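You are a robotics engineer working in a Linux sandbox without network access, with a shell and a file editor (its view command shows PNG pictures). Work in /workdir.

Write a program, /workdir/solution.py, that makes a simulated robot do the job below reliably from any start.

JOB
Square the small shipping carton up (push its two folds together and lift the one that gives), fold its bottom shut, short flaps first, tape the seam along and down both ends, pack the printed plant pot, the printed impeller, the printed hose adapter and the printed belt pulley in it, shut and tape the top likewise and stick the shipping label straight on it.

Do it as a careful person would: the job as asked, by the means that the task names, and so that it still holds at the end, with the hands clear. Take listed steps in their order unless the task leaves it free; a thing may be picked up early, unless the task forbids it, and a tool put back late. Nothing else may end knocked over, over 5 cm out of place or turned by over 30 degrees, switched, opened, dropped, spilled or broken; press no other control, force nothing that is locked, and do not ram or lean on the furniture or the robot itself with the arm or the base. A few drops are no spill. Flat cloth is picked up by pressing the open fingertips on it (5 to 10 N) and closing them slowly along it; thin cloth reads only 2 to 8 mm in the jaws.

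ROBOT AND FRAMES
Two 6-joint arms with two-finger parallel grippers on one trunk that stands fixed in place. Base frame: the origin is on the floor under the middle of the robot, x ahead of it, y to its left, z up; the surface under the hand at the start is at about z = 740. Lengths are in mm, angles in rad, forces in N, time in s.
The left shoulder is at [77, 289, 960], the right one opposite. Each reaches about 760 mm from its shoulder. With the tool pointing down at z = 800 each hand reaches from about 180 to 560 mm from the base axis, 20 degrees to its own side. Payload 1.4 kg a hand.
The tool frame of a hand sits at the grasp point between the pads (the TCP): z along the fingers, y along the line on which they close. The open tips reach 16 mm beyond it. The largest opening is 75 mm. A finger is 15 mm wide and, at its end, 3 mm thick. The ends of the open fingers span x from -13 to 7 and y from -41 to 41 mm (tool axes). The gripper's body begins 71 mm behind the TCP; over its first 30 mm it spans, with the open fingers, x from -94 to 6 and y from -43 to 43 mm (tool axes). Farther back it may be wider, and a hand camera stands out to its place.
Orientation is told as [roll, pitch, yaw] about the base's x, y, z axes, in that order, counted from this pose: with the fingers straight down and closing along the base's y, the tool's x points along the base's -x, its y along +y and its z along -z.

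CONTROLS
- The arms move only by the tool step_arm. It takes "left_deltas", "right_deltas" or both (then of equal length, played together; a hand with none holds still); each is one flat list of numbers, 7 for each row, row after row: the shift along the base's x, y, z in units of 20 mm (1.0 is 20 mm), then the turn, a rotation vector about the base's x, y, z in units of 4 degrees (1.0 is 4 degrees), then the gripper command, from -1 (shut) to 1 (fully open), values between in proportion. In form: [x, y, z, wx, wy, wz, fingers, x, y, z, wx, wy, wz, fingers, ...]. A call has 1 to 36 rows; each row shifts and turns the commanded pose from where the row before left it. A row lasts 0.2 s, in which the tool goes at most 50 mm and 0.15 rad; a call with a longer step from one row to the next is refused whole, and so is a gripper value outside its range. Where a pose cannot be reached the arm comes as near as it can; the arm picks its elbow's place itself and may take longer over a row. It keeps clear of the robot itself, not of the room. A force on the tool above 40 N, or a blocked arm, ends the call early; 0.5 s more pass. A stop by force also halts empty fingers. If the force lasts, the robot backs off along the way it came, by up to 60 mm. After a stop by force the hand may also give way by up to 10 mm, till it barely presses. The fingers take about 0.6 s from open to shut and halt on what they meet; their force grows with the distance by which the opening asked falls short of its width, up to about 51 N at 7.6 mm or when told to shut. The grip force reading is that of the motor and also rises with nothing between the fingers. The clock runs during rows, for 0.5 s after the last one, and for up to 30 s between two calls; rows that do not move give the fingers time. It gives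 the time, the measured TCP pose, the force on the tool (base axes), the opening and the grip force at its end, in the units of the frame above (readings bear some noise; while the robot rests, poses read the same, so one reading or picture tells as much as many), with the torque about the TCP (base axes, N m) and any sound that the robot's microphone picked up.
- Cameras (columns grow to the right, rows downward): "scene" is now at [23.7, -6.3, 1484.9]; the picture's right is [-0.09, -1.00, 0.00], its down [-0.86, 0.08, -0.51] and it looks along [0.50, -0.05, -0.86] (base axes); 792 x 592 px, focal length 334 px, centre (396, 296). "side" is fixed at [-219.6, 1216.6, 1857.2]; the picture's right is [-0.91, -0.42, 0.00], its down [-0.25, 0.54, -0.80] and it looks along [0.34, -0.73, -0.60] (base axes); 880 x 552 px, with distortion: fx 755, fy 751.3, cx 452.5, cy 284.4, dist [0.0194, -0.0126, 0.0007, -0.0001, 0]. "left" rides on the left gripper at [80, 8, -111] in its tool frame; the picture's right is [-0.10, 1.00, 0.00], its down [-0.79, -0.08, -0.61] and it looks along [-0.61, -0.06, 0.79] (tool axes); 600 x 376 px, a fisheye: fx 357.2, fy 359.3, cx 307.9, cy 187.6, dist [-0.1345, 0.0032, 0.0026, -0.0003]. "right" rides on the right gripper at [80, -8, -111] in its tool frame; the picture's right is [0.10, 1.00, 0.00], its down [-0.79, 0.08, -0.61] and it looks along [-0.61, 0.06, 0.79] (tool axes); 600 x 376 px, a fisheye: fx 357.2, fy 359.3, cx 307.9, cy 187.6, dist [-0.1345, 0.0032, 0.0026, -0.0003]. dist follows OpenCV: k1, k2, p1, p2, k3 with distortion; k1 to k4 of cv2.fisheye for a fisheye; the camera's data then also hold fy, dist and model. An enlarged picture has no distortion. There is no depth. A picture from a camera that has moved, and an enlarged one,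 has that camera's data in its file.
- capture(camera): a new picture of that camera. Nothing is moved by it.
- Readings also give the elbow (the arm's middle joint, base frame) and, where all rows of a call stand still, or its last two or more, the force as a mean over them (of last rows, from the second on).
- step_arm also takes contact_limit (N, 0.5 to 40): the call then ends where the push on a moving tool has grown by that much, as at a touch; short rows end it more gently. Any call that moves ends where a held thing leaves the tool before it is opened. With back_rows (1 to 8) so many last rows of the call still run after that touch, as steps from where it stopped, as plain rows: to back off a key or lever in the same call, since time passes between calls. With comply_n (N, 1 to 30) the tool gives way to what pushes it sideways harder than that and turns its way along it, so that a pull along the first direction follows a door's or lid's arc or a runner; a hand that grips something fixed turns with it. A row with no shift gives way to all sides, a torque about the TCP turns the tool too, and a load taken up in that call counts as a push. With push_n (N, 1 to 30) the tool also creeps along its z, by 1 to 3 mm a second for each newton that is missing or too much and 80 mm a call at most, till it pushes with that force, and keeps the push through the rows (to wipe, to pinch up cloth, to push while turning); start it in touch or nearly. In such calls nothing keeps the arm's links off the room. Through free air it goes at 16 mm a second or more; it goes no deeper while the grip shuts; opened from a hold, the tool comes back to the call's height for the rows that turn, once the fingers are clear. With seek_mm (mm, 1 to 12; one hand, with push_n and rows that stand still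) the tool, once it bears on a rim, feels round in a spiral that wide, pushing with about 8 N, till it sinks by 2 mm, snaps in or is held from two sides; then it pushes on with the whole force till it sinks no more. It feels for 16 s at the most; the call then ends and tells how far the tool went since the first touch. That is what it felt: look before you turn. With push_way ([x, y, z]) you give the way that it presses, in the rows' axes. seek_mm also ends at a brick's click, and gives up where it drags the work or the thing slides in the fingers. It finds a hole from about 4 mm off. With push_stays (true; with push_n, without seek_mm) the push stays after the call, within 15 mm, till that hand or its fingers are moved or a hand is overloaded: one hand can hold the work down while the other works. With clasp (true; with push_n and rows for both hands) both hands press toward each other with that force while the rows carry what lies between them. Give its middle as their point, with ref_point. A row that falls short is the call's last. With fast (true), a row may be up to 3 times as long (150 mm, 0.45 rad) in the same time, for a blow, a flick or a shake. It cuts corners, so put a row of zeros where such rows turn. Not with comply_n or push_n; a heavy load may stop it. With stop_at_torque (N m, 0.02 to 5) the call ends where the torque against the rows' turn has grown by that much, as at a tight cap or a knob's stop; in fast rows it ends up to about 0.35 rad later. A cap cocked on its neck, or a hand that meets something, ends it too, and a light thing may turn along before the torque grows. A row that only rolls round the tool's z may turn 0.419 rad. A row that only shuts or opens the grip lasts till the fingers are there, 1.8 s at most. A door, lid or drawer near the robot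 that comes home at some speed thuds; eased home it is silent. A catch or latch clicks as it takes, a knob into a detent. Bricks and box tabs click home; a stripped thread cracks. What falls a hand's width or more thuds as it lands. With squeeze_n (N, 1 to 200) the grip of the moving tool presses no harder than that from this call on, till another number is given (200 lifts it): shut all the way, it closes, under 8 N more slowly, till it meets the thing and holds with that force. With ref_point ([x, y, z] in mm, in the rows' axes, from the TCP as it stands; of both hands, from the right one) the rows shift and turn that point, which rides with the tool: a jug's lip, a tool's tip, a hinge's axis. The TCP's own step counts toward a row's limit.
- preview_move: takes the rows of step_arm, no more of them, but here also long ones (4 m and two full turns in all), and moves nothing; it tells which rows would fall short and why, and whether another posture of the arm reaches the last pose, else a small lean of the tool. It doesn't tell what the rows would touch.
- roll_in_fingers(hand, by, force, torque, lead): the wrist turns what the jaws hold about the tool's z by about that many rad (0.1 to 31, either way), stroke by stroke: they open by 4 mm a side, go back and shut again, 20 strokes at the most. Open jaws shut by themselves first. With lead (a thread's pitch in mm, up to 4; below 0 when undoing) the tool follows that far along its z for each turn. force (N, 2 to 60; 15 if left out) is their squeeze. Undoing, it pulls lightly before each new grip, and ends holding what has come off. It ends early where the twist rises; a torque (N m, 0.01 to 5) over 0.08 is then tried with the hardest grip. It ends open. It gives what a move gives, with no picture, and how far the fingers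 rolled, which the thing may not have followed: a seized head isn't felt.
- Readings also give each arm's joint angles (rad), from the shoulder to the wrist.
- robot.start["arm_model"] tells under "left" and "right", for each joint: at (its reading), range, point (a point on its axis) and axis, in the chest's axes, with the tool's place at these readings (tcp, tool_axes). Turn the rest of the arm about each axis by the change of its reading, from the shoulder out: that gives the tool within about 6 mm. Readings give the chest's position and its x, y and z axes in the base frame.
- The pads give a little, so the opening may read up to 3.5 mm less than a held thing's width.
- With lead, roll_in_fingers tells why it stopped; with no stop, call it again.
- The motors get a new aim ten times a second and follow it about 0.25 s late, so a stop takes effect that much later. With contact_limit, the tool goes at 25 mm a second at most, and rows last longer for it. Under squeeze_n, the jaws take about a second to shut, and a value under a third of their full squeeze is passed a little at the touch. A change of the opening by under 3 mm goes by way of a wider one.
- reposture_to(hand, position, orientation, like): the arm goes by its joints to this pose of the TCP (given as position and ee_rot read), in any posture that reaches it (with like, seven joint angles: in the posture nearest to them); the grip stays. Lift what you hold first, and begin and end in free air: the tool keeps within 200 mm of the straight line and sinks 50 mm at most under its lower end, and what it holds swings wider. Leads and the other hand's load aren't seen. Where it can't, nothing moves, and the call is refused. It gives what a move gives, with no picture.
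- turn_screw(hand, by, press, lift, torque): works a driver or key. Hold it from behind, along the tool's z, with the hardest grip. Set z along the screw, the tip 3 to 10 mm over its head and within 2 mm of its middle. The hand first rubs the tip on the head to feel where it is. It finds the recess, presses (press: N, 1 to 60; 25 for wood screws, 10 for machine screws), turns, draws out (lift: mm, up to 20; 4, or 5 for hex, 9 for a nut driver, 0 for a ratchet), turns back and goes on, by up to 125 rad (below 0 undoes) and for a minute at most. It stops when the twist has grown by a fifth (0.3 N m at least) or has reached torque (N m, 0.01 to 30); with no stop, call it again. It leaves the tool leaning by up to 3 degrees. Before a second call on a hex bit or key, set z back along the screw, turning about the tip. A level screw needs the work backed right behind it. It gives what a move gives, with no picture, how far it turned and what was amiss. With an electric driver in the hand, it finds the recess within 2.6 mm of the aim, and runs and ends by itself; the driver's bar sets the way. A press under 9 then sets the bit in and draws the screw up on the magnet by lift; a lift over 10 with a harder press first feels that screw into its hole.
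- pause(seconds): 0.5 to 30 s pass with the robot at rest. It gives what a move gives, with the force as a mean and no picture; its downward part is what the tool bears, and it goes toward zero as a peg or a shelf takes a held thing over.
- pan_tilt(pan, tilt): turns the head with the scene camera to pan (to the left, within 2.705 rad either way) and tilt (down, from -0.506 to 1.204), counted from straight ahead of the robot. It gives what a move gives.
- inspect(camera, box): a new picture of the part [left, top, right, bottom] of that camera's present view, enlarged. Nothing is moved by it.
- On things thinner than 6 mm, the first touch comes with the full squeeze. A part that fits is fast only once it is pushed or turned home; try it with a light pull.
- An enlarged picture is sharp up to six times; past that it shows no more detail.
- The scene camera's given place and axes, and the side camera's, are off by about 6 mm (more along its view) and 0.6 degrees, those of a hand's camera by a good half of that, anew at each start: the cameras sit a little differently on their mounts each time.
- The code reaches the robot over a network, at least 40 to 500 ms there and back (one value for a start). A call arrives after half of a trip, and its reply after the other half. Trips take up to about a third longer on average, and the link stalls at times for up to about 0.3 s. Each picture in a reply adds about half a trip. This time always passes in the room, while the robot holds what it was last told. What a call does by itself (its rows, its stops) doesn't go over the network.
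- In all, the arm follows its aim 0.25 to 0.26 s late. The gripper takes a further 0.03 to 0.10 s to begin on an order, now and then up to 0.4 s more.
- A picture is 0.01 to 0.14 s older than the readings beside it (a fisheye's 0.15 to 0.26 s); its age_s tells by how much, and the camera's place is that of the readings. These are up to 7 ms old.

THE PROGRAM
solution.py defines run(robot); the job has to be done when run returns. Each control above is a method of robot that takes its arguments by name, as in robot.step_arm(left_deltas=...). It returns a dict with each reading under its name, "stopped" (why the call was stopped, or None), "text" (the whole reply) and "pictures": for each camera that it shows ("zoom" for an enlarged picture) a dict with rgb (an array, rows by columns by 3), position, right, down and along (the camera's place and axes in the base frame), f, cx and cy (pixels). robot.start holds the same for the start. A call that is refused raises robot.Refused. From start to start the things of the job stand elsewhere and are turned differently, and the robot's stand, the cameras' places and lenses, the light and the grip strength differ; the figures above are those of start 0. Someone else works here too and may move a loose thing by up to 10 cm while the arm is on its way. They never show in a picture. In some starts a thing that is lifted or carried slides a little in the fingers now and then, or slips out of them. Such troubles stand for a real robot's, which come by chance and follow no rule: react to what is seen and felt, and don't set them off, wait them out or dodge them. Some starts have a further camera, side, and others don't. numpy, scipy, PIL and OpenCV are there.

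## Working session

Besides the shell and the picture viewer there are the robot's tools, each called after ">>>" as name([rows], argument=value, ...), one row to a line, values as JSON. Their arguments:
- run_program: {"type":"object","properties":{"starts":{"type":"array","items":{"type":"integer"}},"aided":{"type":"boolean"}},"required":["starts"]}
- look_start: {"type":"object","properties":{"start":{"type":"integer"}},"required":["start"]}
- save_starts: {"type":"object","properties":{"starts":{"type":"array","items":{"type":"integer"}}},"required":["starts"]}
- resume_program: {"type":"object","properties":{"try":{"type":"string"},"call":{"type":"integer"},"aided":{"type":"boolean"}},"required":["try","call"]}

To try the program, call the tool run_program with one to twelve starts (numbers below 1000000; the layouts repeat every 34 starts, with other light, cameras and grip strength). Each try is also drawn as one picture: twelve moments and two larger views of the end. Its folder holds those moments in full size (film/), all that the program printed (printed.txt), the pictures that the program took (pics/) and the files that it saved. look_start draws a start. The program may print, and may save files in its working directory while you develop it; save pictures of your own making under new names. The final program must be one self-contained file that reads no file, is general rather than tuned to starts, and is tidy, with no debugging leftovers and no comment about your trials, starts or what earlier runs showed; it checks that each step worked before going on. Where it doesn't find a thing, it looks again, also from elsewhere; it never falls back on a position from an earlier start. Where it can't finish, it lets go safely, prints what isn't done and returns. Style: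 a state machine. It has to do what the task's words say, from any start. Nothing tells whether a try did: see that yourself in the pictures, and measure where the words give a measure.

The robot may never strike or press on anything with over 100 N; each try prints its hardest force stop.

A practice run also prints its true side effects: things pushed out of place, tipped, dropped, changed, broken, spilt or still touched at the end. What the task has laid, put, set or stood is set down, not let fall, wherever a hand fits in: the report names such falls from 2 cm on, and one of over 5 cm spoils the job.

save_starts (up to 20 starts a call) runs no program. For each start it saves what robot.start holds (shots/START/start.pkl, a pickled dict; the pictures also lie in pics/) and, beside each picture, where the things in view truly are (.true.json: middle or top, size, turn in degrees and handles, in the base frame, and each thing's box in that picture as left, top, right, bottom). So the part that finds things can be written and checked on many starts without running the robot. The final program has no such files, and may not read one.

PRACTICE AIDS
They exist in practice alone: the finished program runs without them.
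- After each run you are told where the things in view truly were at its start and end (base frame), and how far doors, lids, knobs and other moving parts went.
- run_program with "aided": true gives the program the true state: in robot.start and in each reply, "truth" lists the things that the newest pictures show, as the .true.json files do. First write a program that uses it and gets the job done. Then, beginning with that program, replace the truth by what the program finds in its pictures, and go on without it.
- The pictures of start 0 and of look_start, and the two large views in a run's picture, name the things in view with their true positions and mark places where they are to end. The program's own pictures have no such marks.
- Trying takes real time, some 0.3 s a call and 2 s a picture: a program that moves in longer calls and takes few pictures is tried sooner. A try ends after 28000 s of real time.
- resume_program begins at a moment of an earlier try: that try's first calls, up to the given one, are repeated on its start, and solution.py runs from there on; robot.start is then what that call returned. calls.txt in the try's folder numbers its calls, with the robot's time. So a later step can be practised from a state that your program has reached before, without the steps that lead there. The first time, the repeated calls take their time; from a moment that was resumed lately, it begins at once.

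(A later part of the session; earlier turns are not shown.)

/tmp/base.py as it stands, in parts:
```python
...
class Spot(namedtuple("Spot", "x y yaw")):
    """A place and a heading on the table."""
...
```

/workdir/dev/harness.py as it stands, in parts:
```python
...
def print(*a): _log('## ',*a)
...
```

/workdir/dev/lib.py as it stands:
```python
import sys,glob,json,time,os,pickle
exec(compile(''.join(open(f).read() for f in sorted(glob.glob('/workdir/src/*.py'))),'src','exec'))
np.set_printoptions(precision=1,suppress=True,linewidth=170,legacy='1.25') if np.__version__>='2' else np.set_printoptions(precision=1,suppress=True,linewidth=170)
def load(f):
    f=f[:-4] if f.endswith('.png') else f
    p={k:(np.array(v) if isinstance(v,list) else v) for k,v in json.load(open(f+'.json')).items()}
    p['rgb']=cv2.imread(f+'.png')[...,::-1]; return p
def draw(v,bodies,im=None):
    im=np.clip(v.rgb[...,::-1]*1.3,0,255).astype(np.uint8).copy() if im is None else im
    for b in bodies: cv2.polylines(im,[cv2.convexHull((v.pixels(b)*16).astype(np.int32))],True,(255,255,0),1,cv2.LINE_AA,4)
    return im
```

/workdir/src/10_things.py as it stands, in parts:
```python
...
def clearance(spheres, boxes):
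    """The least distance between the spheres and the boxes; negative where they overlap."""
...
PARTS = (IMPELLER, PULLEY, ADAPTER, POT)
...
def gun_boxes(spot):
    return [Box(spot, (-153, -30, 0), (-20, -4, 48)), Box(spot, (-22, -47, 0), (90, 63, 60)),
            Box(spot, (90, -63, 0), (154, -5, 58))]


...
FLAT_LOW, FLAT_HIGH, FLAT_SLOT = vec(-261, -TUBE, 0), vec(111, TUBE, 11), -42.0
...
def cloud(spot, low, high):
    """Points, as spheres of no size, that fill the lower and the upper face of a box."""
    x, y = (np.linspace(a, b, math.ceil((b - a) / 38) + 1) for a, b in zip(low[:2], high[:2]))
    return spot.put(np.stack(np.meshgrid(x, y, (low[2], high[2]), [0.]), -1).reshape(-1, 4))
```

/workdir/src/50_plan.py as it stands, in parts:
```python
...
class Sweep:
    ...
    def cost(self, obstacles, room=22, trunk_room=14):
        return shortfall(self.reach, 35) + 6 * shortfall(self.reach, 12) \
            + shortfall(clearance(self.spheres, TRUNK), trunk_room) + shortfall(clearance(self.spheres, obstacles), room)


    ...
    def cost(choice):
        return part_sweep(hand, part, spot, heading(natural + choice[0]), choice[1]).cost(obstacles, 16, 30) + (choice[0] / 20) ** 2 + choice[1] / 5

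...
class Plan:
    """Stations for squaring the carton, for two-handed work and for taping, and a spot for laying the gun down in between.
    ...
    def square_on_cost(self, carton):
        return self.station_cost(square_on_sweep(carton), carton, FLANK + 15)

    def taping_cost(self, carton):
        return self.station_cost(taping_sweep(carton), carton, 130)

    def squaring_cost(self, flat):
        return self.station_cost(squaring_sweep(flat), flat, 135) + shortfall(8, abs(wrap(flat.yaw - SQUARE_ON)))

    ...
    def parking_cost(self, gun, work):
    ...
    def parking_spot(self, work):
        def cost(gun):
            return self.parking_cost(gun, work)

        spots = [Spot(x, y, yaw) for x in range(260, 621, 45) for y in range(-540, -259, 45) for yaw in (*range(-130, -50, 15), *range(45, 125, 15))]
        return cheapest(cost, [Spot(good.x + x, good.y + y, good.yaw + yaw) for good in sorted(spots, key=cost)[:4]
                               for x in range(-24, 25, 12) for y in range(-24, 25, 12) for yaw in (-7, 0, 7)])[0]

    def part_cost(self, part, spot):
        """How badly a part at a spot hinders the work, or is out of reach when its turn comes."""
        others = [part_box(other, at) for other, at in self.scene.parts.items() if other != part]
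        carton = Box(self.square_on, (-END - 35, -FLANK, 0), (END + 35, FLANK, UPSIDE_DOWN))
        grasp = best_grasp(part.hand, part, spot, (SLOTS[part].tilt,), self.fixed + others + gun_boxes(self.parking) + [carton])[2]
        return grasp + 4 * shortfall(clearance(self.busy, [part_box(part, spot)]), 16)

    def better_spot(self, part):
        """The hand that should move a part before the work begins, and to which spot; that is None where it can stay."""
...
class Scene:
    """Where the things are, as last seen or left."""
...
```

```bash
cd /workdir && wc -l src/*.py && cat src/50_plan.py
```

```text
   155 src/00_geometry.py
   139 src/10_things.py
   404 src/20_vision.py
   337 src/30_arms.py
   203 src/40_poses.py
   231 src/50_plan.py
   954 src/60_job.py
  2423 total
# ---------------------------------------------------------------- where to work

class Sweep:
    """The room that some poses take up, with the carton's or the gun's own, and how near they come to the arms' limits."""

    def __init__(self, poses, *clouds):
        self.reach, spheres = 999, []
        for hand, aim, *burden in poses:
            q, spare = joints(hand, aim)
            self.reach = min(self.reach, spare)
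            spheres.append(arm_spheres(hand, q, aim.opening or SHUT, *burden))
        self.spheres = np.vstack(spheres + list(clouds))

    def cost(self, obstacles, room=22, trunk_room=14):
        return shortfall(self.reach, 35) + 6 * shortfall(self.reach, 12) \
            + shortfall(clearance(self.spheres, TRUNK), trunk_room) + shortfall(clearance(self.spheres, obstacles), room)


def shortfall(value, wanted):
    return max(0, wanted - value) ** 2


def cheapest(cost, candidates):
    costs = [cost(candidate) for candidate in candidates]
    return candidates[int(np.argmin(costs))], min(costs)


def squaring_sweep(flat):
    poses = [("left", pin_aim(flat, -140, 0))] + [("right", fold_aim(flat, angle)) for angle in (30, 90, 135)]
    poses += [("right", fold_aim(flat, 0, 163)), ("right", hold_aim(flat, 5))] + [(hand, clasp_aim(hand, flat, STAND_UP, 0, 0, 20)) for hand in HANDS]
    leaning_wall = [cloud(flat, (END + rise, -TUBE, rise), (END + rise, TUBE, rise)) for rise in (25, 50, 75, 105)]
    return Sweep(poses, cloud(flat, FLAT_LOW, FLAT_HIGH), *leaning_wall)


def packing_poses(carton, part):
    slot = SLOTS[part]
    return [(part.hand, slot_aim(part, carton, *stage)) for stage in ((slot.entry, 0, 200), (slot.entry, 0, 75), (slot.along, slot.across, slot.height))]


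def square_on_sweep(carton):
    poses = [("left", pinch_aim(carton, top, opening=50).back(back)) for top in (UPRIGHT, UPSIDE_DOWN) for back in (0, 60)]
    for hand in HANDS:
        poses += [(hand, clasp_aim(hand, carton, quarter, share, lift, gap)) for quarter in (STAND_UP, LAY_DOWN, SET_UPRIGHT)
                  for share, lift, gap in ((0, 0, 22), (.4, 25, 0), (1, 25, 0), (1, -3, 0), (1, 18, 24)) if share > .5 or quarter != STAND_UP]
        poses += [(hand, short_flap_aim(hand, carton, UPSIDE_DOWN, angle)) for angle in (0, 160)]
        poses += [(hand, brace_aim(hand, carton, UPRIGHT, 25))]
    nudged = Spot(*carton.at(-8, 8)[:2], carton.yaw)
    return Sweep(poses + packing_poses(carton, ADAPTER) + packing_poses(nudged, POT), cloud(carton, (-END, -TUBE, 0), (END, TUBE, 2 * FLANK)))


def taping_sweep(carton):
    poses = [(hand, slide_aim(hand, carton, UPSIDE_DOWN + 30)) for hand in HANDS]
    for top in (UPRIGHT, UPSIDE_DOWN):
        poses += [("left", pinch_aim(carton, top, 66)), ("left", straddle_aim(carton, top, 90, 80)), ("left", steady_aim(carton, top))]
        poses += [("right", roller_aim(carton, REVERSED_GRIP, along, top + up, pitch), gun_burden(REVERSED_GRIP))
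                  for along, up, pitch in ((-145, -56, -15), (-135, 20, -15), (98, 7, 15), (124, -50, 52), (150, 40, 40))]
    return Sweep(poses, cloud(carton, (-END, -FLANK, 0), (END, FLANK, UPSIDE_DOWN)))


def gun_sweep(gun, grips):
    poses = [("right", gun_grip_aim(gun, grip, lift, 56)) for grip in grips for lift in (0, 70)]
    return Sweep(poses, gun.put(GUN_SPHERES + vec(0, 0, GUN_HALF, 0)))


def best_gun_grip(spots, obstacles):
    """The plain grip that suits the gun at all of some spots."""
    return PLAIN_GRIPS[cheapest(lambda tilt: tilt + sum(gun_sweep(spot, [PLAIN_GRIPS[tilt]]).cost(obstacles) for spot in spots), list(PLAIN_GRIPS))[0]]


def part_sweep(hand, part, spot, way, tilt):
    """This takes in the line along which the hand's camera sees the part."""
    aim = part_aim(part, spot, way, tilt, opening=WIDE)
    sight = beads(aim.position + aim.axes @ vec(65, 0, -90), aim.position + aim.axes @ vec(25, 0, -35), 0, 4)
    return Sweep([(hand, aim), (hand, aim.shifted(70 * Z))], sight)


def best_grasp(hand, part, spot, tilts, obstacles):
    """The way and tilt for picking up a part, and what they cost."""
    natural = azimuth(outward(hand, spot.origin))

    def cost(choice):
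        return part_sweep(hand, part, spot, heading(natural + choice[0]), choice[1]).cost(obstacles, 16, 30) + (choice[0] / 20) ** 2 + choice[1] / 5

    (turn, tilt), least = cheapest(cost, [(turn, tilt) for turn in range(-105, 106, 15) for tilt in tilts])
    return heading(natural + turn), tilt, least


def best_label_grip(label, obstacles):
    """The angle to the label's length and the tilt at which the left hand takes it best."""
    def cost(choice):
        grip = label_aim(label, LABEL_HEIGHT, *choice, opening=36)
        poses = [("left", aim) for aim in (feeder_aim(label, *choice), grip, grip.back(40), grip.shifted(70 * label.along + 60 * Z))]
        return Sweep(poses).cost(obstacles, 10, 30) + (choice[0] / 3) ** 2 + (choice[1] / 2) ** 2

    return cheapest(cost, [(skew, tilt) for skew in range(-50, 51, 5) for tilt in (10, 20, 30, 40, 50)])[0]


def best_plan(scene):
    """The stations and the gun vie for the room on the right, so the stations also try giving way to likely spots of the gun."""
    first = Plan(scene, None)
    guns = first.parking, first.parking_spot(np.vstack([first.later, cloud(scene.carton, FLAT_LOW, FLAT_HIGH)])), scene.gun
    return min([first] + [Plan(scene, gun) for gun in guns], key=Plan.cost)


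class Plan:
    """Stations for squaring the carton, for two-handed work and for taping, and a spot for laying the gun down in between.

    The stations keep clear of a spot of the gun. If that is where it lies, it stays there till the carton is squared.
    """

    def __init__(self, scene, gun):
        self.scene, self.gun_stays = scene, gun == scene.gun
        self.avoided = gun_boxes(gun) if gun else []
        self.fixed = scene.fixed_boxes()
        self.parts = [part_box(part, spot) for part, spot in scene.parts.items()]
        self.grips = (best_gun_grip([scene.gun], self.fixed), REVERSED_GRIP)
        self.square_on = self.station(self.square_on_cost, Spot(425, 0, SQUARE_ON))
        self.taping = self.station(self.taping_cost, Spot(450, -80, ASLANT))
        self.squaring = self.station(self.squaring_cost, scene.carton._replace(yaw=SQUARE_ON))
        if self.squaring_cost(scene.carton) < self.squaring_cost(self.squaring) + 60:
            self.squaring = scene.carton
        turned = [cloud(self.square_on.towards(self.taping, share), (-END, -FLANK, 0), (END, FLANK, 10)) for share in (.3, .6)]
        dragged = [cloud(scene.carton.towards(self.squaring, share), FLAT_LOW, FLAT_HIGH) for share in np.linspace(0, 1, 6)]
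        self.later = np.vstack([square_on_sweep(self.square_on).spheres, taping_sweep(self.taping).spheres, *turned])
        self.work = np.vstack([squaring_sweep(self.squaring).spheres, *dragged, self.later])
        self.parking = self.parking_spot(self.later if self.gun_stays else self.work)
        self.avoided = gun_boxes(scene.gun if self.gun_stays else self.parking)
        self.busy = np.vstack([self.work, gun_sweep(self.parking, self.grips).spheres, gun_sweep(scene.gun, self.grips[:1]).spheres])

    def cost(self):
        """This takes in what the parts will cost once room has been made."""
        found = dict(self.scene.parts)
        for part in PARTS:
            self.scene.parts[part] = self.better_spot(part)[1] or found[part]
        cost = sum(self.part_cost(part, spot) for part, spot in self.scene.parts.items())
        self.scene.parts = found
        cost += self.square_on_cost(self.square_on) + self.taping_cost(self.taping) + self.squaring_cost(self.squaring)
        if self.gun_stays:
            return cost + self.parking_cost(self.parking, self.later) + 30 * shortfall(clearance(self.work, self.avoided), 10) + 200
        return cost + self.parking_cost(self.parking, self.work)

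    def inland(self, point):
        """How far a point lies behind the table's front edge."""
        return (point - self.scene.bench.origin) @ self.scene.bench.along

    def in_the_way(self, spheres, room=14):
        return sum(120 for box in self.parts if clearance(spheres, [box]) < room)

    def station_cost(self, sweep, spot, inland):
        return sweep.cost(self.fixed) + shortfall(clearance(sweep.spheres, self.avoided), 22) + self.in_the_way(sweep.spheres) \
            + 3 * shortfall(self.inland(spot.origin), inland)

    def square_on_cost(self, carton):
        return self.station_cost(square_on_sweep(carton), carton, FLANK + 15)

    def taping_cost(self, carton):
        return self.station_cost(taping_sweep(carton), carton, 130)

    def squaring_cost(self, flat):
        return self.station_cost(squaring_sweep(flat), flat, 135) + shortfall(8, abs(wrap(flat.yaw - SQUARE_ON)))

    @staticmethod
    def station(cost_of, liked):
        def cost(spot):
            return cost_of(spot) + (spot.off(liked)[0] / 12) ** 2

        best = cheapest(cost, [Spot(x, y, liked.yaw) for x in range(390, 520, 30) for y in range(-180, 121, 40)])[0]
        return cheapest(cost, [Spot(best.x + x, best.y + y, liked.yaw) for x in range(-20, 21, 8) for y in range(-20, 21, 10)])[0]

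    def parking_cost(self, gun, work):
        if min(self.inland(gun.at(along)) for along in (-130, 130)) < 25 or clearance(gun.put(GUN_SPHERES + vec(0, 0, GUN_HALF, 0)), self.fixed) < 5:
            return 1e6
        sweep = gun_sweep(gun, self.grips)
        carton = Box(self.taping, (-END, -FLANK, 0), (END, FLANK, UPSIDE_DOWN))
        room = clearance(work, gun_boxes(gun))
        tightest = min(room, clearance(sweep.spheres, self.fixed))
        return sweep.cost(self.fixed + [carton]) + self.in_the_way(sweep.spheres, 28) + shortfall(room, 22) + 30 * shortfall(tightest, 8)

    def parking_spot(self, work):
        def cost(gun):
            return self.parking_cost(gun, work)

        spots = [Spot(x, y, yaw) for x in range(260, 621, 45) for y in range(-540, -259, 45) for yaw in (*range(-130, -50, 15), *range(45, 125, 15))]
        return cheapest(cost, [Spot(good.x + x, good.y + y, good.yaw + yaw) for good in sorted(spots, key=cost)[:4]
                               for x in range(-24, 25, 12) for y in range(-24, 25, 12) for yaw in (-7, 0, 7)])[0]

    def part_cost(self, part, spot):
        """How badly a part at a spot hinders the work, or is out of reach when its turn comes."""
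        others = [part_box(other, at) for other, at in self.scene.parts.items() if other != part]
        carton = Box(self.square_on, (-END - 35, -FLANK, 0), (END + 35, FLANK, UPSIDE_DOWN))
        grasp = best_grasp(part.hand, part, spot, (SLOTS[part].tilt,), self.fixed + others + gun_boxes(self.parking) + [carton])[2]
        return grasp + 4 * shortfall(clearance(self.busy, [part_box(part, spot)]), 16)

    def better_spot(self, part):
        """The hand that should move a part before the work begins, and to which spot; that is None where it can stay."""
        spot, bench = self.scene.parts[part], self.scene.bench
        present = self.part_cost(part, spot)
        if present < 200:
            return part.hand, None
        now = self.scene.boxes(without=part)
        grasps = {hand: best_grasp(hand, part, spot, TILTS, now) for hand in HANDS}
        hand = min(HANDS, key=lambda side: grasps[side][2] + 400 * (side != part.hand))
        spots = [Spot(*bench.at(ahead, right)[:2], 0) for ahead in range(42, 400, 28) for right in range(20, 960, 28)]
        spots = [s for s in spots if clearance(np.r_[s.at(0, 0, 20), 27][None], now) > 14
                 and all(190 < norm(level(s.origin - (60, 300 * SIDE[side], 0))) < (560 if side == part.hand else 645) for side in (hand, part.hand))]
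        spots = sorted(spots, key=lambda s: 4 * shortfall(clearance(self.busy, [part_box(part, s)]), 25) + s.off(spot)[0] / 10)[:36]
        if not spots:
            return hand, None
        best, cost = cheapest(lambda s: self.part_cost(part, s) + best_grasp(hand, part, s, grasps[hand][1:2], now)[2] + s.off(spot)[0] / 10, spots)
        return hand, best if cost < present - 40 else None


class Scene:
    """Where the things are, as last seen or left."""

    def __init__(self):
        self.bench = self.board = self.feeder = self.gun = self.carton = None
        self.carton_size = (FLAT_LOW, FLAT_HIGH)
        self.parts = {}

    def fixed_boxes(self, without=None):
        boxes = room_boxes(self.bench) if self.bench else []
        boxes += [board_box(self.board)] if self.board else []
        return boxes + (feeder_boxes(self.feeder) if self.feeder and without != "feeder" else [])

    def boxes(self, without=None):
        boxes = self.fixed_boxes(without) + [part_box(part, spot) for part, spot in self.parts.items() if part != without]
        boxes += gun_boxes(self.gun) if self.gun and without != "gun" else []
        return boxes + ([Box(self.carton, *self.carton_size)] if self.carton and without != "carton" else [])
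```

```bash
cd /workdir && cat dev/pl.py; cat mk; ls runs | tail -30; nproc
```

```text
exec(open('/workdir/dev/lib.py').read())
import time
from multiprocessing import Pool
def one(f):
    d=pickle.load(open(f,'rb')); sc=Scene()
    for k in ('bench','board','feeder','gun','carton'): setattr(sc,k,d[k] and Spot(*d[k]))
    sc.parts={p:Spot(*d['parts'][p.name]) for p in PARTS}
    t=time.time(); pl=best_plan(sc); sw=gun_sweep(pl.parking,pl.grips); I=lambda v:','.join('%d'%x for x in v)
    o=f[14:25]
    for n,s,w in (('sq',pl.squaring,squaring_sweep),('on',pl.square_on,square_on_sweep),('tp',pl.taping,taping_sweep)):
        w=w(s); o+=' %s %s r%d f%d g%d'%(n,I(s[:2]),w.reach,clearance(w.spheres,pl.fixed),clearance(w.spheres,gun_boxes(pl.parking)))
    return o+' pk %s r%d f%d %.1fs'%(I(pl.parking),sw.reach,clearance(sw.spheres,pl.fixed),time.time()-t)
with Pool(2) as p: print('\n'.join(p.map(one,sorted(sum((glob.glob('/workdir/runs/%s*/scene.pkl'%r) for r in sys.argv[1:]),[])))))
#!/bin/bash
# mk [stop_state] [patch code]   dev build;   mk final   plain build
cd /workdir
if [ "$1" = final ]; then cat src/*.py > solution.py; else
(cat src/*.py; echo; echo "_STOP='$1'"; echo "_PATCH='''$2 '''"; echo "_JOBLINE=$(grep -n '    def run(self)' src/60_job.py | cut -d: -f1)"; cat dev/harness.py) > solution.py; fi
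python3 -m py_compile solution.py && python3 -m pyflakes solution.py 2>/dev/null | grep -v '_R\b' | head; date +%T
114_start16
115_start16
116_start15
117_start16
118_start10
118_start11
118_start14
118_start15
118_start16
118_start17
118_start2
118_start22
118_start3
118_start4
118_start5
118_start8
119_start11
119_start12
119_start14
119_start18
119_start19
119_start20
119_start21
119_start23
119_start24
119_start25
119_start3
119_start9
120_start12
121_start12
2
```

```bash
cd /workdir && cat > /tmp/t.py <<'E'
exec(open('/workdir/dev/lib.py').read())
d=pickle.load(open('/workdir/runs/119_start12/scene.pkl','rb')); sc=Scene()
for k in ('bench','board','feeder','gun','carton'): setattr(sc,k,d[k] and Spot(*d[k]))
sc.parts={p:Spot(*d['parts'][p.name]) for p in PARTS}
I=lambda v:','.join('%d'%x for x in v)
first = Plan(sc, None)
guns = first.parking, first.parking_spot(np.vstack([first.later, cloud(sc.carton, FLAT_LOW, FLAT_HIGH)])), sc.gun
print('gun',I(sc.gun),'carton',I(sc.carton),{p.name:I(s) for p,s in sc.parts.items()})
for pl in [first]+[Plan(sc,g) for g in guns]:
    print(pl.gun_stays,'cost %d'%pl.cost(),'sq',I(pl.squaring),'%d'%pl.squaring_cost(pl.squaring),'on',I(pl.square_on),'%d'%pl.square_on_cost(pl.square_on),'tp',I(pl.taping),'%d'%pl.taping_cost(pl.taping),'pk',I(pl.parking),'%d %d'%(pl.parking_cost(pl.parking,pl.later),pl.parking_cost(pl.parking,pl.work)),'gunclear %d'%clearance(pl.work,gun_boxes(sc.gun)))
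    for p in PARTS:
        h,s=pl.better_spot(p); print('   ',p.name,'%d'%pl.part_cost(p,sc.parts[p]),h,s and (I(s),'%d'%pl.part_cost(p,s)))
E
python3 /tmp/t.py; python3 dev/top.py 119_start12
```

```text
gun 651,-302,-11 carton 449,87,92 {'impeller': '409,330,0', 'belt pulley': '403,-368,0', 'hose adapter': '432,-208,0', 'plant pot': '481,467,0'}
False cost 3355 sq 484,50,90 277 on 438,-20,90 258 tp 476,-60,139 2 pk 530,-372,-107 496 628 gunclear 11
    impeller 8 left None
    belt pulley 8 right None
    hose adapter 3945 right ('389,-283,0', '2096')
    plant pot 3 left None
False cost 3045 sq 484,60,90 174 on 438,-20,90 258 tp 476,-60,139 2 pk 530,-372,-107 496 515 gunclear 11
    impeller 8 left None
    belt pulley 8 right None
    hose adapter 3945 right ('389,-227,0', '2074')
    plant pot 3 left None
False cost 3045 sq 484,60,90 174 on 438,-20,90 258 tp 476,-60,139 2 pk 530,-372,-107 496 515 gunclear 11
    impeller 8 left None
    belt pulley 8 right None
    hose adapter 3945 right ('389,-227,0', '2074')
    plant pot 3 left None
True cost 3275 sq 484,60,90 136 on 438,-20,90 345 tp 476,-60,139 2 pk 530,-372,-107 496 515 gunclear 11
    impeller 8 left None
    belt pulley 8 right None
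    hose adapter 3945 right ('389,-227,0', '2074')
    plant pot 3 left None
```

View /workdir/view/a.png

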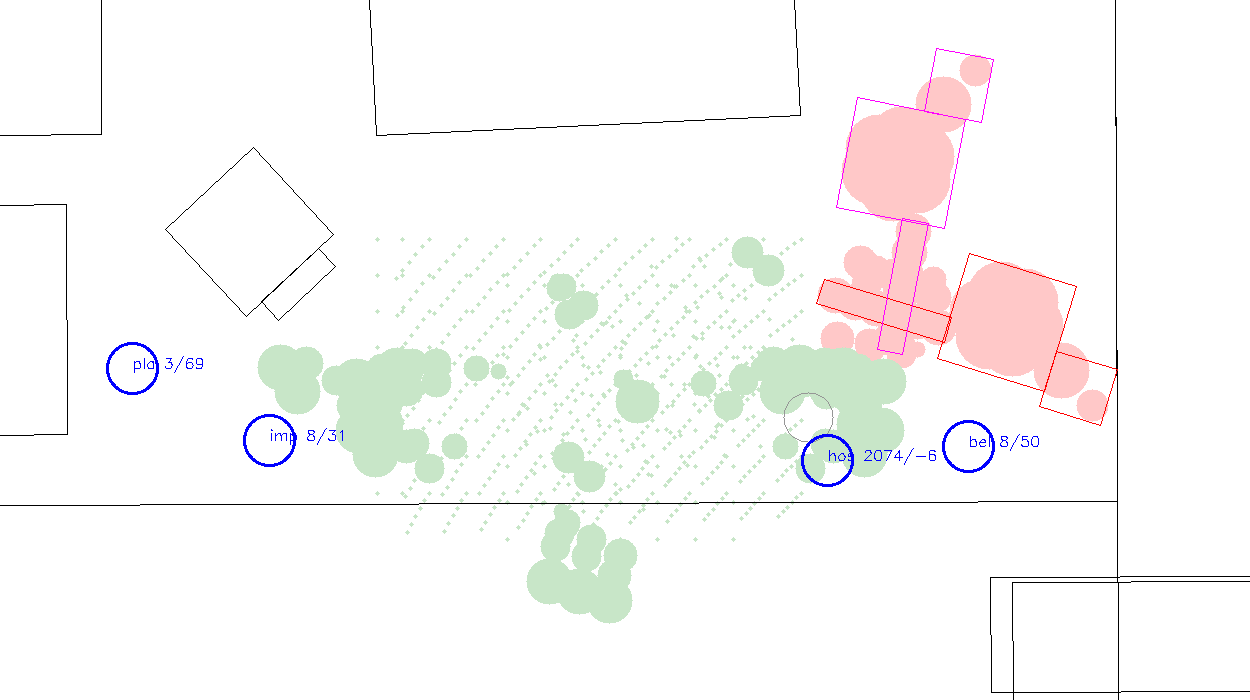

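```bash
cd /workdir && ./mk none
```

```text
13:43:23
```

>>> run_program(starts=[34,35,36,40,47,49,50,51,56,60,61,62], aided=true)

```text
start 34: the program ran to its end; ended at 1190 s after 542 calls; force stops 0; side effects: none; picture: runs/122_start34/film.png
truly, at the start (base frame, mm): small shipping carton middle [407.0, -21.0, 742.0], turned -72.0 degrees; printed plant pot middle [387.0, 366.0, 764.0], turned 66.0 degrees; small shipping carton inside top [364.0, -34.0, 818.0], turned -72.0 degrees; printed impeller middle [389.0, 205.0, 753.0], turned 149.0 degrees; printed hose adapter middle [301.0, -304.0, 759.0], turned -127.0 degrees; printed belt pulley middle [286.0, -426.0, 751.0], turned -105.0 degrees; shipping label middle [524.0, 278.0, 815.0], turned -57.0 degrees; small shipping carton left wall middle [396.0, 13.0, 748.0], turned to 2.0 degrees (shut 90.0, open 0.0); small shipping carton left bottom flap middle [315.0, -13.0, 748.0], turned to 0.0 degrees (shut 90.0, open 0.0); small shipping carton back bottom flap middle [368.0, -191.0, 751.0], turned to 0.0 degrees (shut 90.0, open 0.0); small shipping carton front bottom flap middle [322.0, -48.0, 742.0], turned to 0.0 degrees (shut 90.0, open 0.0); small shipping carton left top flap middle [477.0, 39.0, 748.0], turned to 0.0 degrees (shut 90.0, open 0.0); small shipping carton back wall middle [453.0, -163.0, 751.0], turned to 178.0 degrees (shut 90.0, open 0.0); small shipping carton front top flap middle [491.0, 7.0, 742.0], turned to 0.0 degrees (shut 90.0, open 0.0); small shipping carton back top flap middle [537.0, -136.0, 751.0], turned to 0.0 degrees (shut 90.0, open 0.0); label feeder middle [546.0, 292.0, 777.0], turned -57.0 degrees
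truly, at the end (base frame, mm): small shipping carton middle [521.0, -24.0, 792.0], turned -41.0 degrees; printed plant pot middle [469.0, -107.0, 767.0], turned 30.0 degrees; small shipping carton inside top [471.0, -82.0, 748.0], turned -41.0 degrees; printed impeller middle [536.0, -119.0, 760.0], turned 160.0 degrees; printed hose adapter middle [454.0, -38.0, 766.0], turned 42.0 degrees; printed belt pulley middle [396.0, -40.0, 758.0], turned 90.0 degrees; shipping label middle [457.0, -97.0, 846.0], turned -131.0 degrees
truly, parts that move: small shipping carton left wall turns from 90 (shut) to 0 (open) degrees: 2 at the start, 2 to 135 on the way, 88.3 at the end; small shipping carton left bottom flap turns from 90 (shut) to 0 (open) degrees: 0 at the start, 0 to 171.2 on the way, 89.7 at the end; small shipping carton back bottom flap turns from 90 (shut) to 0 (open) degrees: 0 at the start, -1.7 to 90.4 on the way, 90 at the end; small shipping carton front bottom flap turns from 90 (shut) to 0 (open) degrees: 0 at the start, -0.1 to 90.9 on the way, 90 at the end; small shipping carton left top flap turns from 90 (shut) to 0 (open) degrees: 0 at the start, -17.6 to 156.2 on the way, 94.5 at the end; small shipping carton back wall turns from 90 (shut) to 0 (open) degrees: 178 at the start, 45 to 178 on the way, 91.7 at the end; small shipping carton front top flap turns from 90 (shut) to 0 (open) degrees: 0 at the start, -17.2 to 90.1 on the way, 90 at the end; small shipping carton back top flap turns from 90 (shut) to 0 (open) degrees: 0 at the start, -28.1 to 90.7 on the way, 90.3 at the end

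start 35: the program ran to its end; ended at 79 s after 46 calls; force stops 2, the hardest at 40 N; side effects: none; picture: runs/122_start35/film.png
truly, at the start (base frame, mm): small shipping carton middle [350.0, 69.0, 742.0], turned -3.0 degrees; printed plant pot middle [328.0, 434.0, 764.0], turned -4.0 degrees; small shipping carton inside top [347.0, 25.0, 818.0], turned -3.0 degrees; printed impeller middle [262.0, 307.0, 753.0], turned 165.0 degrees; printed hose adapter middle [394.0, -203.0, 759.0], turned -132.0 degrees; printed belt pulley middle [313.0, -378.0, 751.0], turned 34.0 degrees; shipping label middle [364.0, 294.0, 815.0], turned -72.0 degrees; label feeder middle [388.0, 302.0, 777.0], turned -72.0 degrees; small shipping carton left bottom flap middle [309.0, -13.0, 748.0], turned to 0.0 degrees (shut 90.0, open 0.0); small shipping carton front bottom flap middle [344.0, -19.0, 742.0], turned to 0.0 degrees (shut 90.0, open 0.0); small shipping carton left top flap middle [319.0, 156.0, 748.0], turned to 0.0 degrees (shut 90.0, open 0.0); small shipping carton front top flap middle [355.0, 158.0, 742.0], turned to 0.0 degrees (shut 90.0, open 0.0); small shipping carton left wall middle [314.0, 71.0, 748.0], turned to 2.0 degrees (shut 90.0, open 0.0); small shipping carton back top flap middle [504.0, 149.0, 751.0], turned to 0.0 degrees (shut 90.0, open 0.0); small shipping carton back bottom flap middle [494.0, -28.0, 751.0], turned to 0.0 degrees (shut 90.0, open 0.0); small shipping carton back wall middle [499.0, 60.0, 751.0], turned to 178.0 degrees (shut 90.0, open 0.0)
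truly, at the end (base frame, mm): small shipping carton middle [350.0, 69.0, 742.0], turned -3.0 degrees; printed plant pot middle [328.0, 434.0, 764.0], turned -4.0 degrees; small shipping carton inside top [347.0, 25.0, 818.0], turned -3.0 degrees; printed impeller middle [262.0, 307.0, 753.0], turned 165.0 degrees; printed hose adapter middle [394.0, -203.0, 759.0], turned -132.0 degrees; printed belt pulley middle [313.0, -378.0, 751.0], turned 34.0 degrees; shipping label middle [364.0, 294.0, 815.0], turned -72.0 degrees; label feeder middle [388.0, 302.0, 777.0], turned -72.0 degrees
truly, parts that move: small shipping carton left bottom flap turns from 90 (shut) to 0 (open) degrees: 0 at the start, 0 to 0 on the way, 0 at the end; small shipping carton front bottom flap turns from 90 (shut) to 0 (open) degrees: 0 at the start, 0 to 0 on the way, 0 at the end; small shipping carton left top flap turns from 90 (shut) to 0 (open) degrees: 0 at the start, 0 to 0 on the way, 0 at the end; small shipping carton front top flap turns from 90 (shut) to 0 (open) degrees: 0 at the start, 0 to 0 on the way, 0 at the end; small shipping carton left wall turns from 90 (shut) to 0 (open) degrees: 2 at the start, 2 to 2 on the way, 2 at the end; small shipping carton back top flap turns from 90 (shut) to 0 (open) degrees: 0 at the start, 0 to 0 on the way, 0 at the end; small shipping carton back bottom flap turns from 90 (shut) to 0 (open) degrees: 0 at the start, 0 to 0 on the way, 0 at the end; small shipping carton back wall turns from 90 (shut) to 0 (open) degrees: 178 at the start, 178 to 178 on the way, 178 at the end

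start 36: the program ran to its end; ended at 1194 s after 574 calls; force stops 0; side effects: none; picture: runs/122_start36/film.png
truly, at the start (base frame, mm): small shipping carton middle [454.0, 68.0, 742.0], turned -83.0 degrees; printed plant pot middle [372.0, 417.0, 764.0], turned 140.0 degrees; small shipping carton inside top [410.0, 63.0, 818.0], turned -83.0 degrees; printed impeller middle [326.0, 281.0, 753.0], turned 72.0 degrees; printed hose adapter middle [308.0, -216.0, 759.0], turned -133.0 degrees; printed belt pulley middle [347.0, -343.0, 751.0], turned 57.0 degrees; shipping label middle [501.0, 313.0, 815.0], turned -60.0 degrees; small shipping carton back bottom flap middle [384.0, -91.0, 751.0], turned to 0.0 degrees (shut 90.0, open 0.0); small shipping carton left bottom flap middle [366.0, 93.0, 748.0], turned to 0.0 degrees (shut 90.0, open 0.0); small shipping carton front bottom flap middle [366.0, 57.0, 742.0], turned to 0.0 degrees (shut 90.0, open 0.0); small shipping carton right bottom flap middle [391.0, -126.0, 744.0], turned to -0.0 degrees (shut 90.0, open 0.0); small shipping carton left wall middle [450.0, 103.0, 748.0], turned to 2.0 degrees (shut 90.0, open 0.0); small shipping carton back wall middle [472.0, -81.0, 751.0], turned to 178.0 degrees (shut 90.0, open 0.0); label feeder middle [524.0, 326.0, 777.0], turned -60.0 degrees; small shipping carton right wall middle [476.0, -116.0, 744.0], turned to 2.0 degrees (shut 90.0, open 0.0); small shipping carton left top flap middle [534.0, 113.0, 748.0], turned to 0.0 degrees (shut 90.0, open 0.0)
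truly, at the end (base frame, mm): small shipping carton middle [484.0, -35.0, 793.0], turned -41.0 degrees; printed plant pot middle [430.0, -119.0, 769.0], turned 78.0 degrees; small shipping carton inside top [434.0, -93.0, 748.0], turned -41.0 degrees; printed impeller middle [499.0, -129.0, 760.0], turned 62.0 degrees; printed hose adapter middle [426.0, -63.0, 765.0], turned -12.0 degrees; printed belt pulley middle [366.0, -63.0, 758.0], turned -155.0 degrees; shipping label middle [410.0, -107.0, 845.0], turned -131.0 degrees; small shipping carton back top flap middle [409.0, -122.0, 843.0], turned to 90.3 degrees (shut 90.0, open 0.0); small shipping carton right top flap middle [490.0, -141.0, 839.0], turned to 90.4 degrees (shut 90.0, open 0.0)
truly, parts that move: small shipping carton back bottom flap turns from 90 (shut) to 0 (open) degrees: 0 at the start, -2 to 91 on the way, 90 at the end; small shipping carton left bottom flap turns from 90 (shut) to 0 (open) degrees: 0 at the start, 0 to 157.7 on the way, 89.7 at the end; small shipping carton front bottom flap turns from 90 (shut) to 0 (open) degrees: 0 at the start, -0.1 to 91 on the way, 90 at the end; small shipping carton right bottom flap turns from 90 (shut) to 0 (open) degrees: -0 at the start, -0 to 166.9 on the way, 89.7 at the end; small shipping carton left wall turns from 90 (shut) to 0 (open) degrees: 2 at the start, 2 to 135 on the way, 89.8 at the end; small shipping carton back wall turns from 90 (shut) to 0 (open) degrees: 178 at the start, 45 to 178 on the way, 90.2 at the end; small shipping carton right wall turns from 90 (shut) to 0 (open) degrees: 2 at the start, 2 to 135 on the way, 89.8 at the end; small shipping carton left top flap turns from 90 (shut) to 0 (open) degrees: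 0 at the start, -14.9 to 154.8 on the way, 93.9 at the end

start 40: the program ran to its end; ended at 946 s after 467 calls; force stops 0; side effects: none; picture: runs/122_start40/film.png
truly, at the start (base frame, mm): small shipping carton middle [401.0, 91.0, 742.0], turned -95.0 degrees; printed plant pot middle [284.0, 305.0, 764.0], turned -40.0 degrees; small shipping carton inside top [356.0, 94.0, 818.0], turned -95.0 degrees; printed impeller middle [260.0, 405.0, 753.0], turned -136.0 degrees; printed hose adapter middle [389.0, -214.0, 759.0], turned 6.0 degrees; printed belt pulley middle [286.0, -284.0, 751.0], turned 129.0 degrees; shipping label middle [550.0, 304.0, 815.0], turned -46.0 degrees; small shipping carton back bottom flap middle [300.0, -52.0, 751.0], turned to 0.0 degrees (shut 90.0, open 0.0); small shipping carton right bottom flap middle [302.0, -87.0, 744.0], turned to -0.0 degrees (shut 90.0, open 0.0); small shipping carton back wall middle [389.0, -59.0, 751.0], turned to 178.0 degrees (shut 90.0, open 0.0); small shipping carton right wall middle [386.0, -94.0, 744.0], turned to 2.0 degrees (shut 90.0, open 0.0); small shipping carton front bottom flap middle [312.0, 98.0, 742.0], turned to 0.0 degrees (shut 90.0, open 0.0); small shipping carton left bottom flap middle [319.0, 132.0, 748.0], turned to 0.0 degrees (shut 90.0, open 0.0); small shipping carton back top flap middle [478.0, -66.0, 751.0], turned to 0.0 degrees (shut 90.0, open 0.0); small shipping carton left wall middle [404.0, 126.0, 748.0], turned to 2.0 degrees (shut 90.0, open 0.0); small shipping carton right top flap middle [471.0, -101.0, 744.0], turned to -0.0 degrees (shut 90.0, open 0.0)
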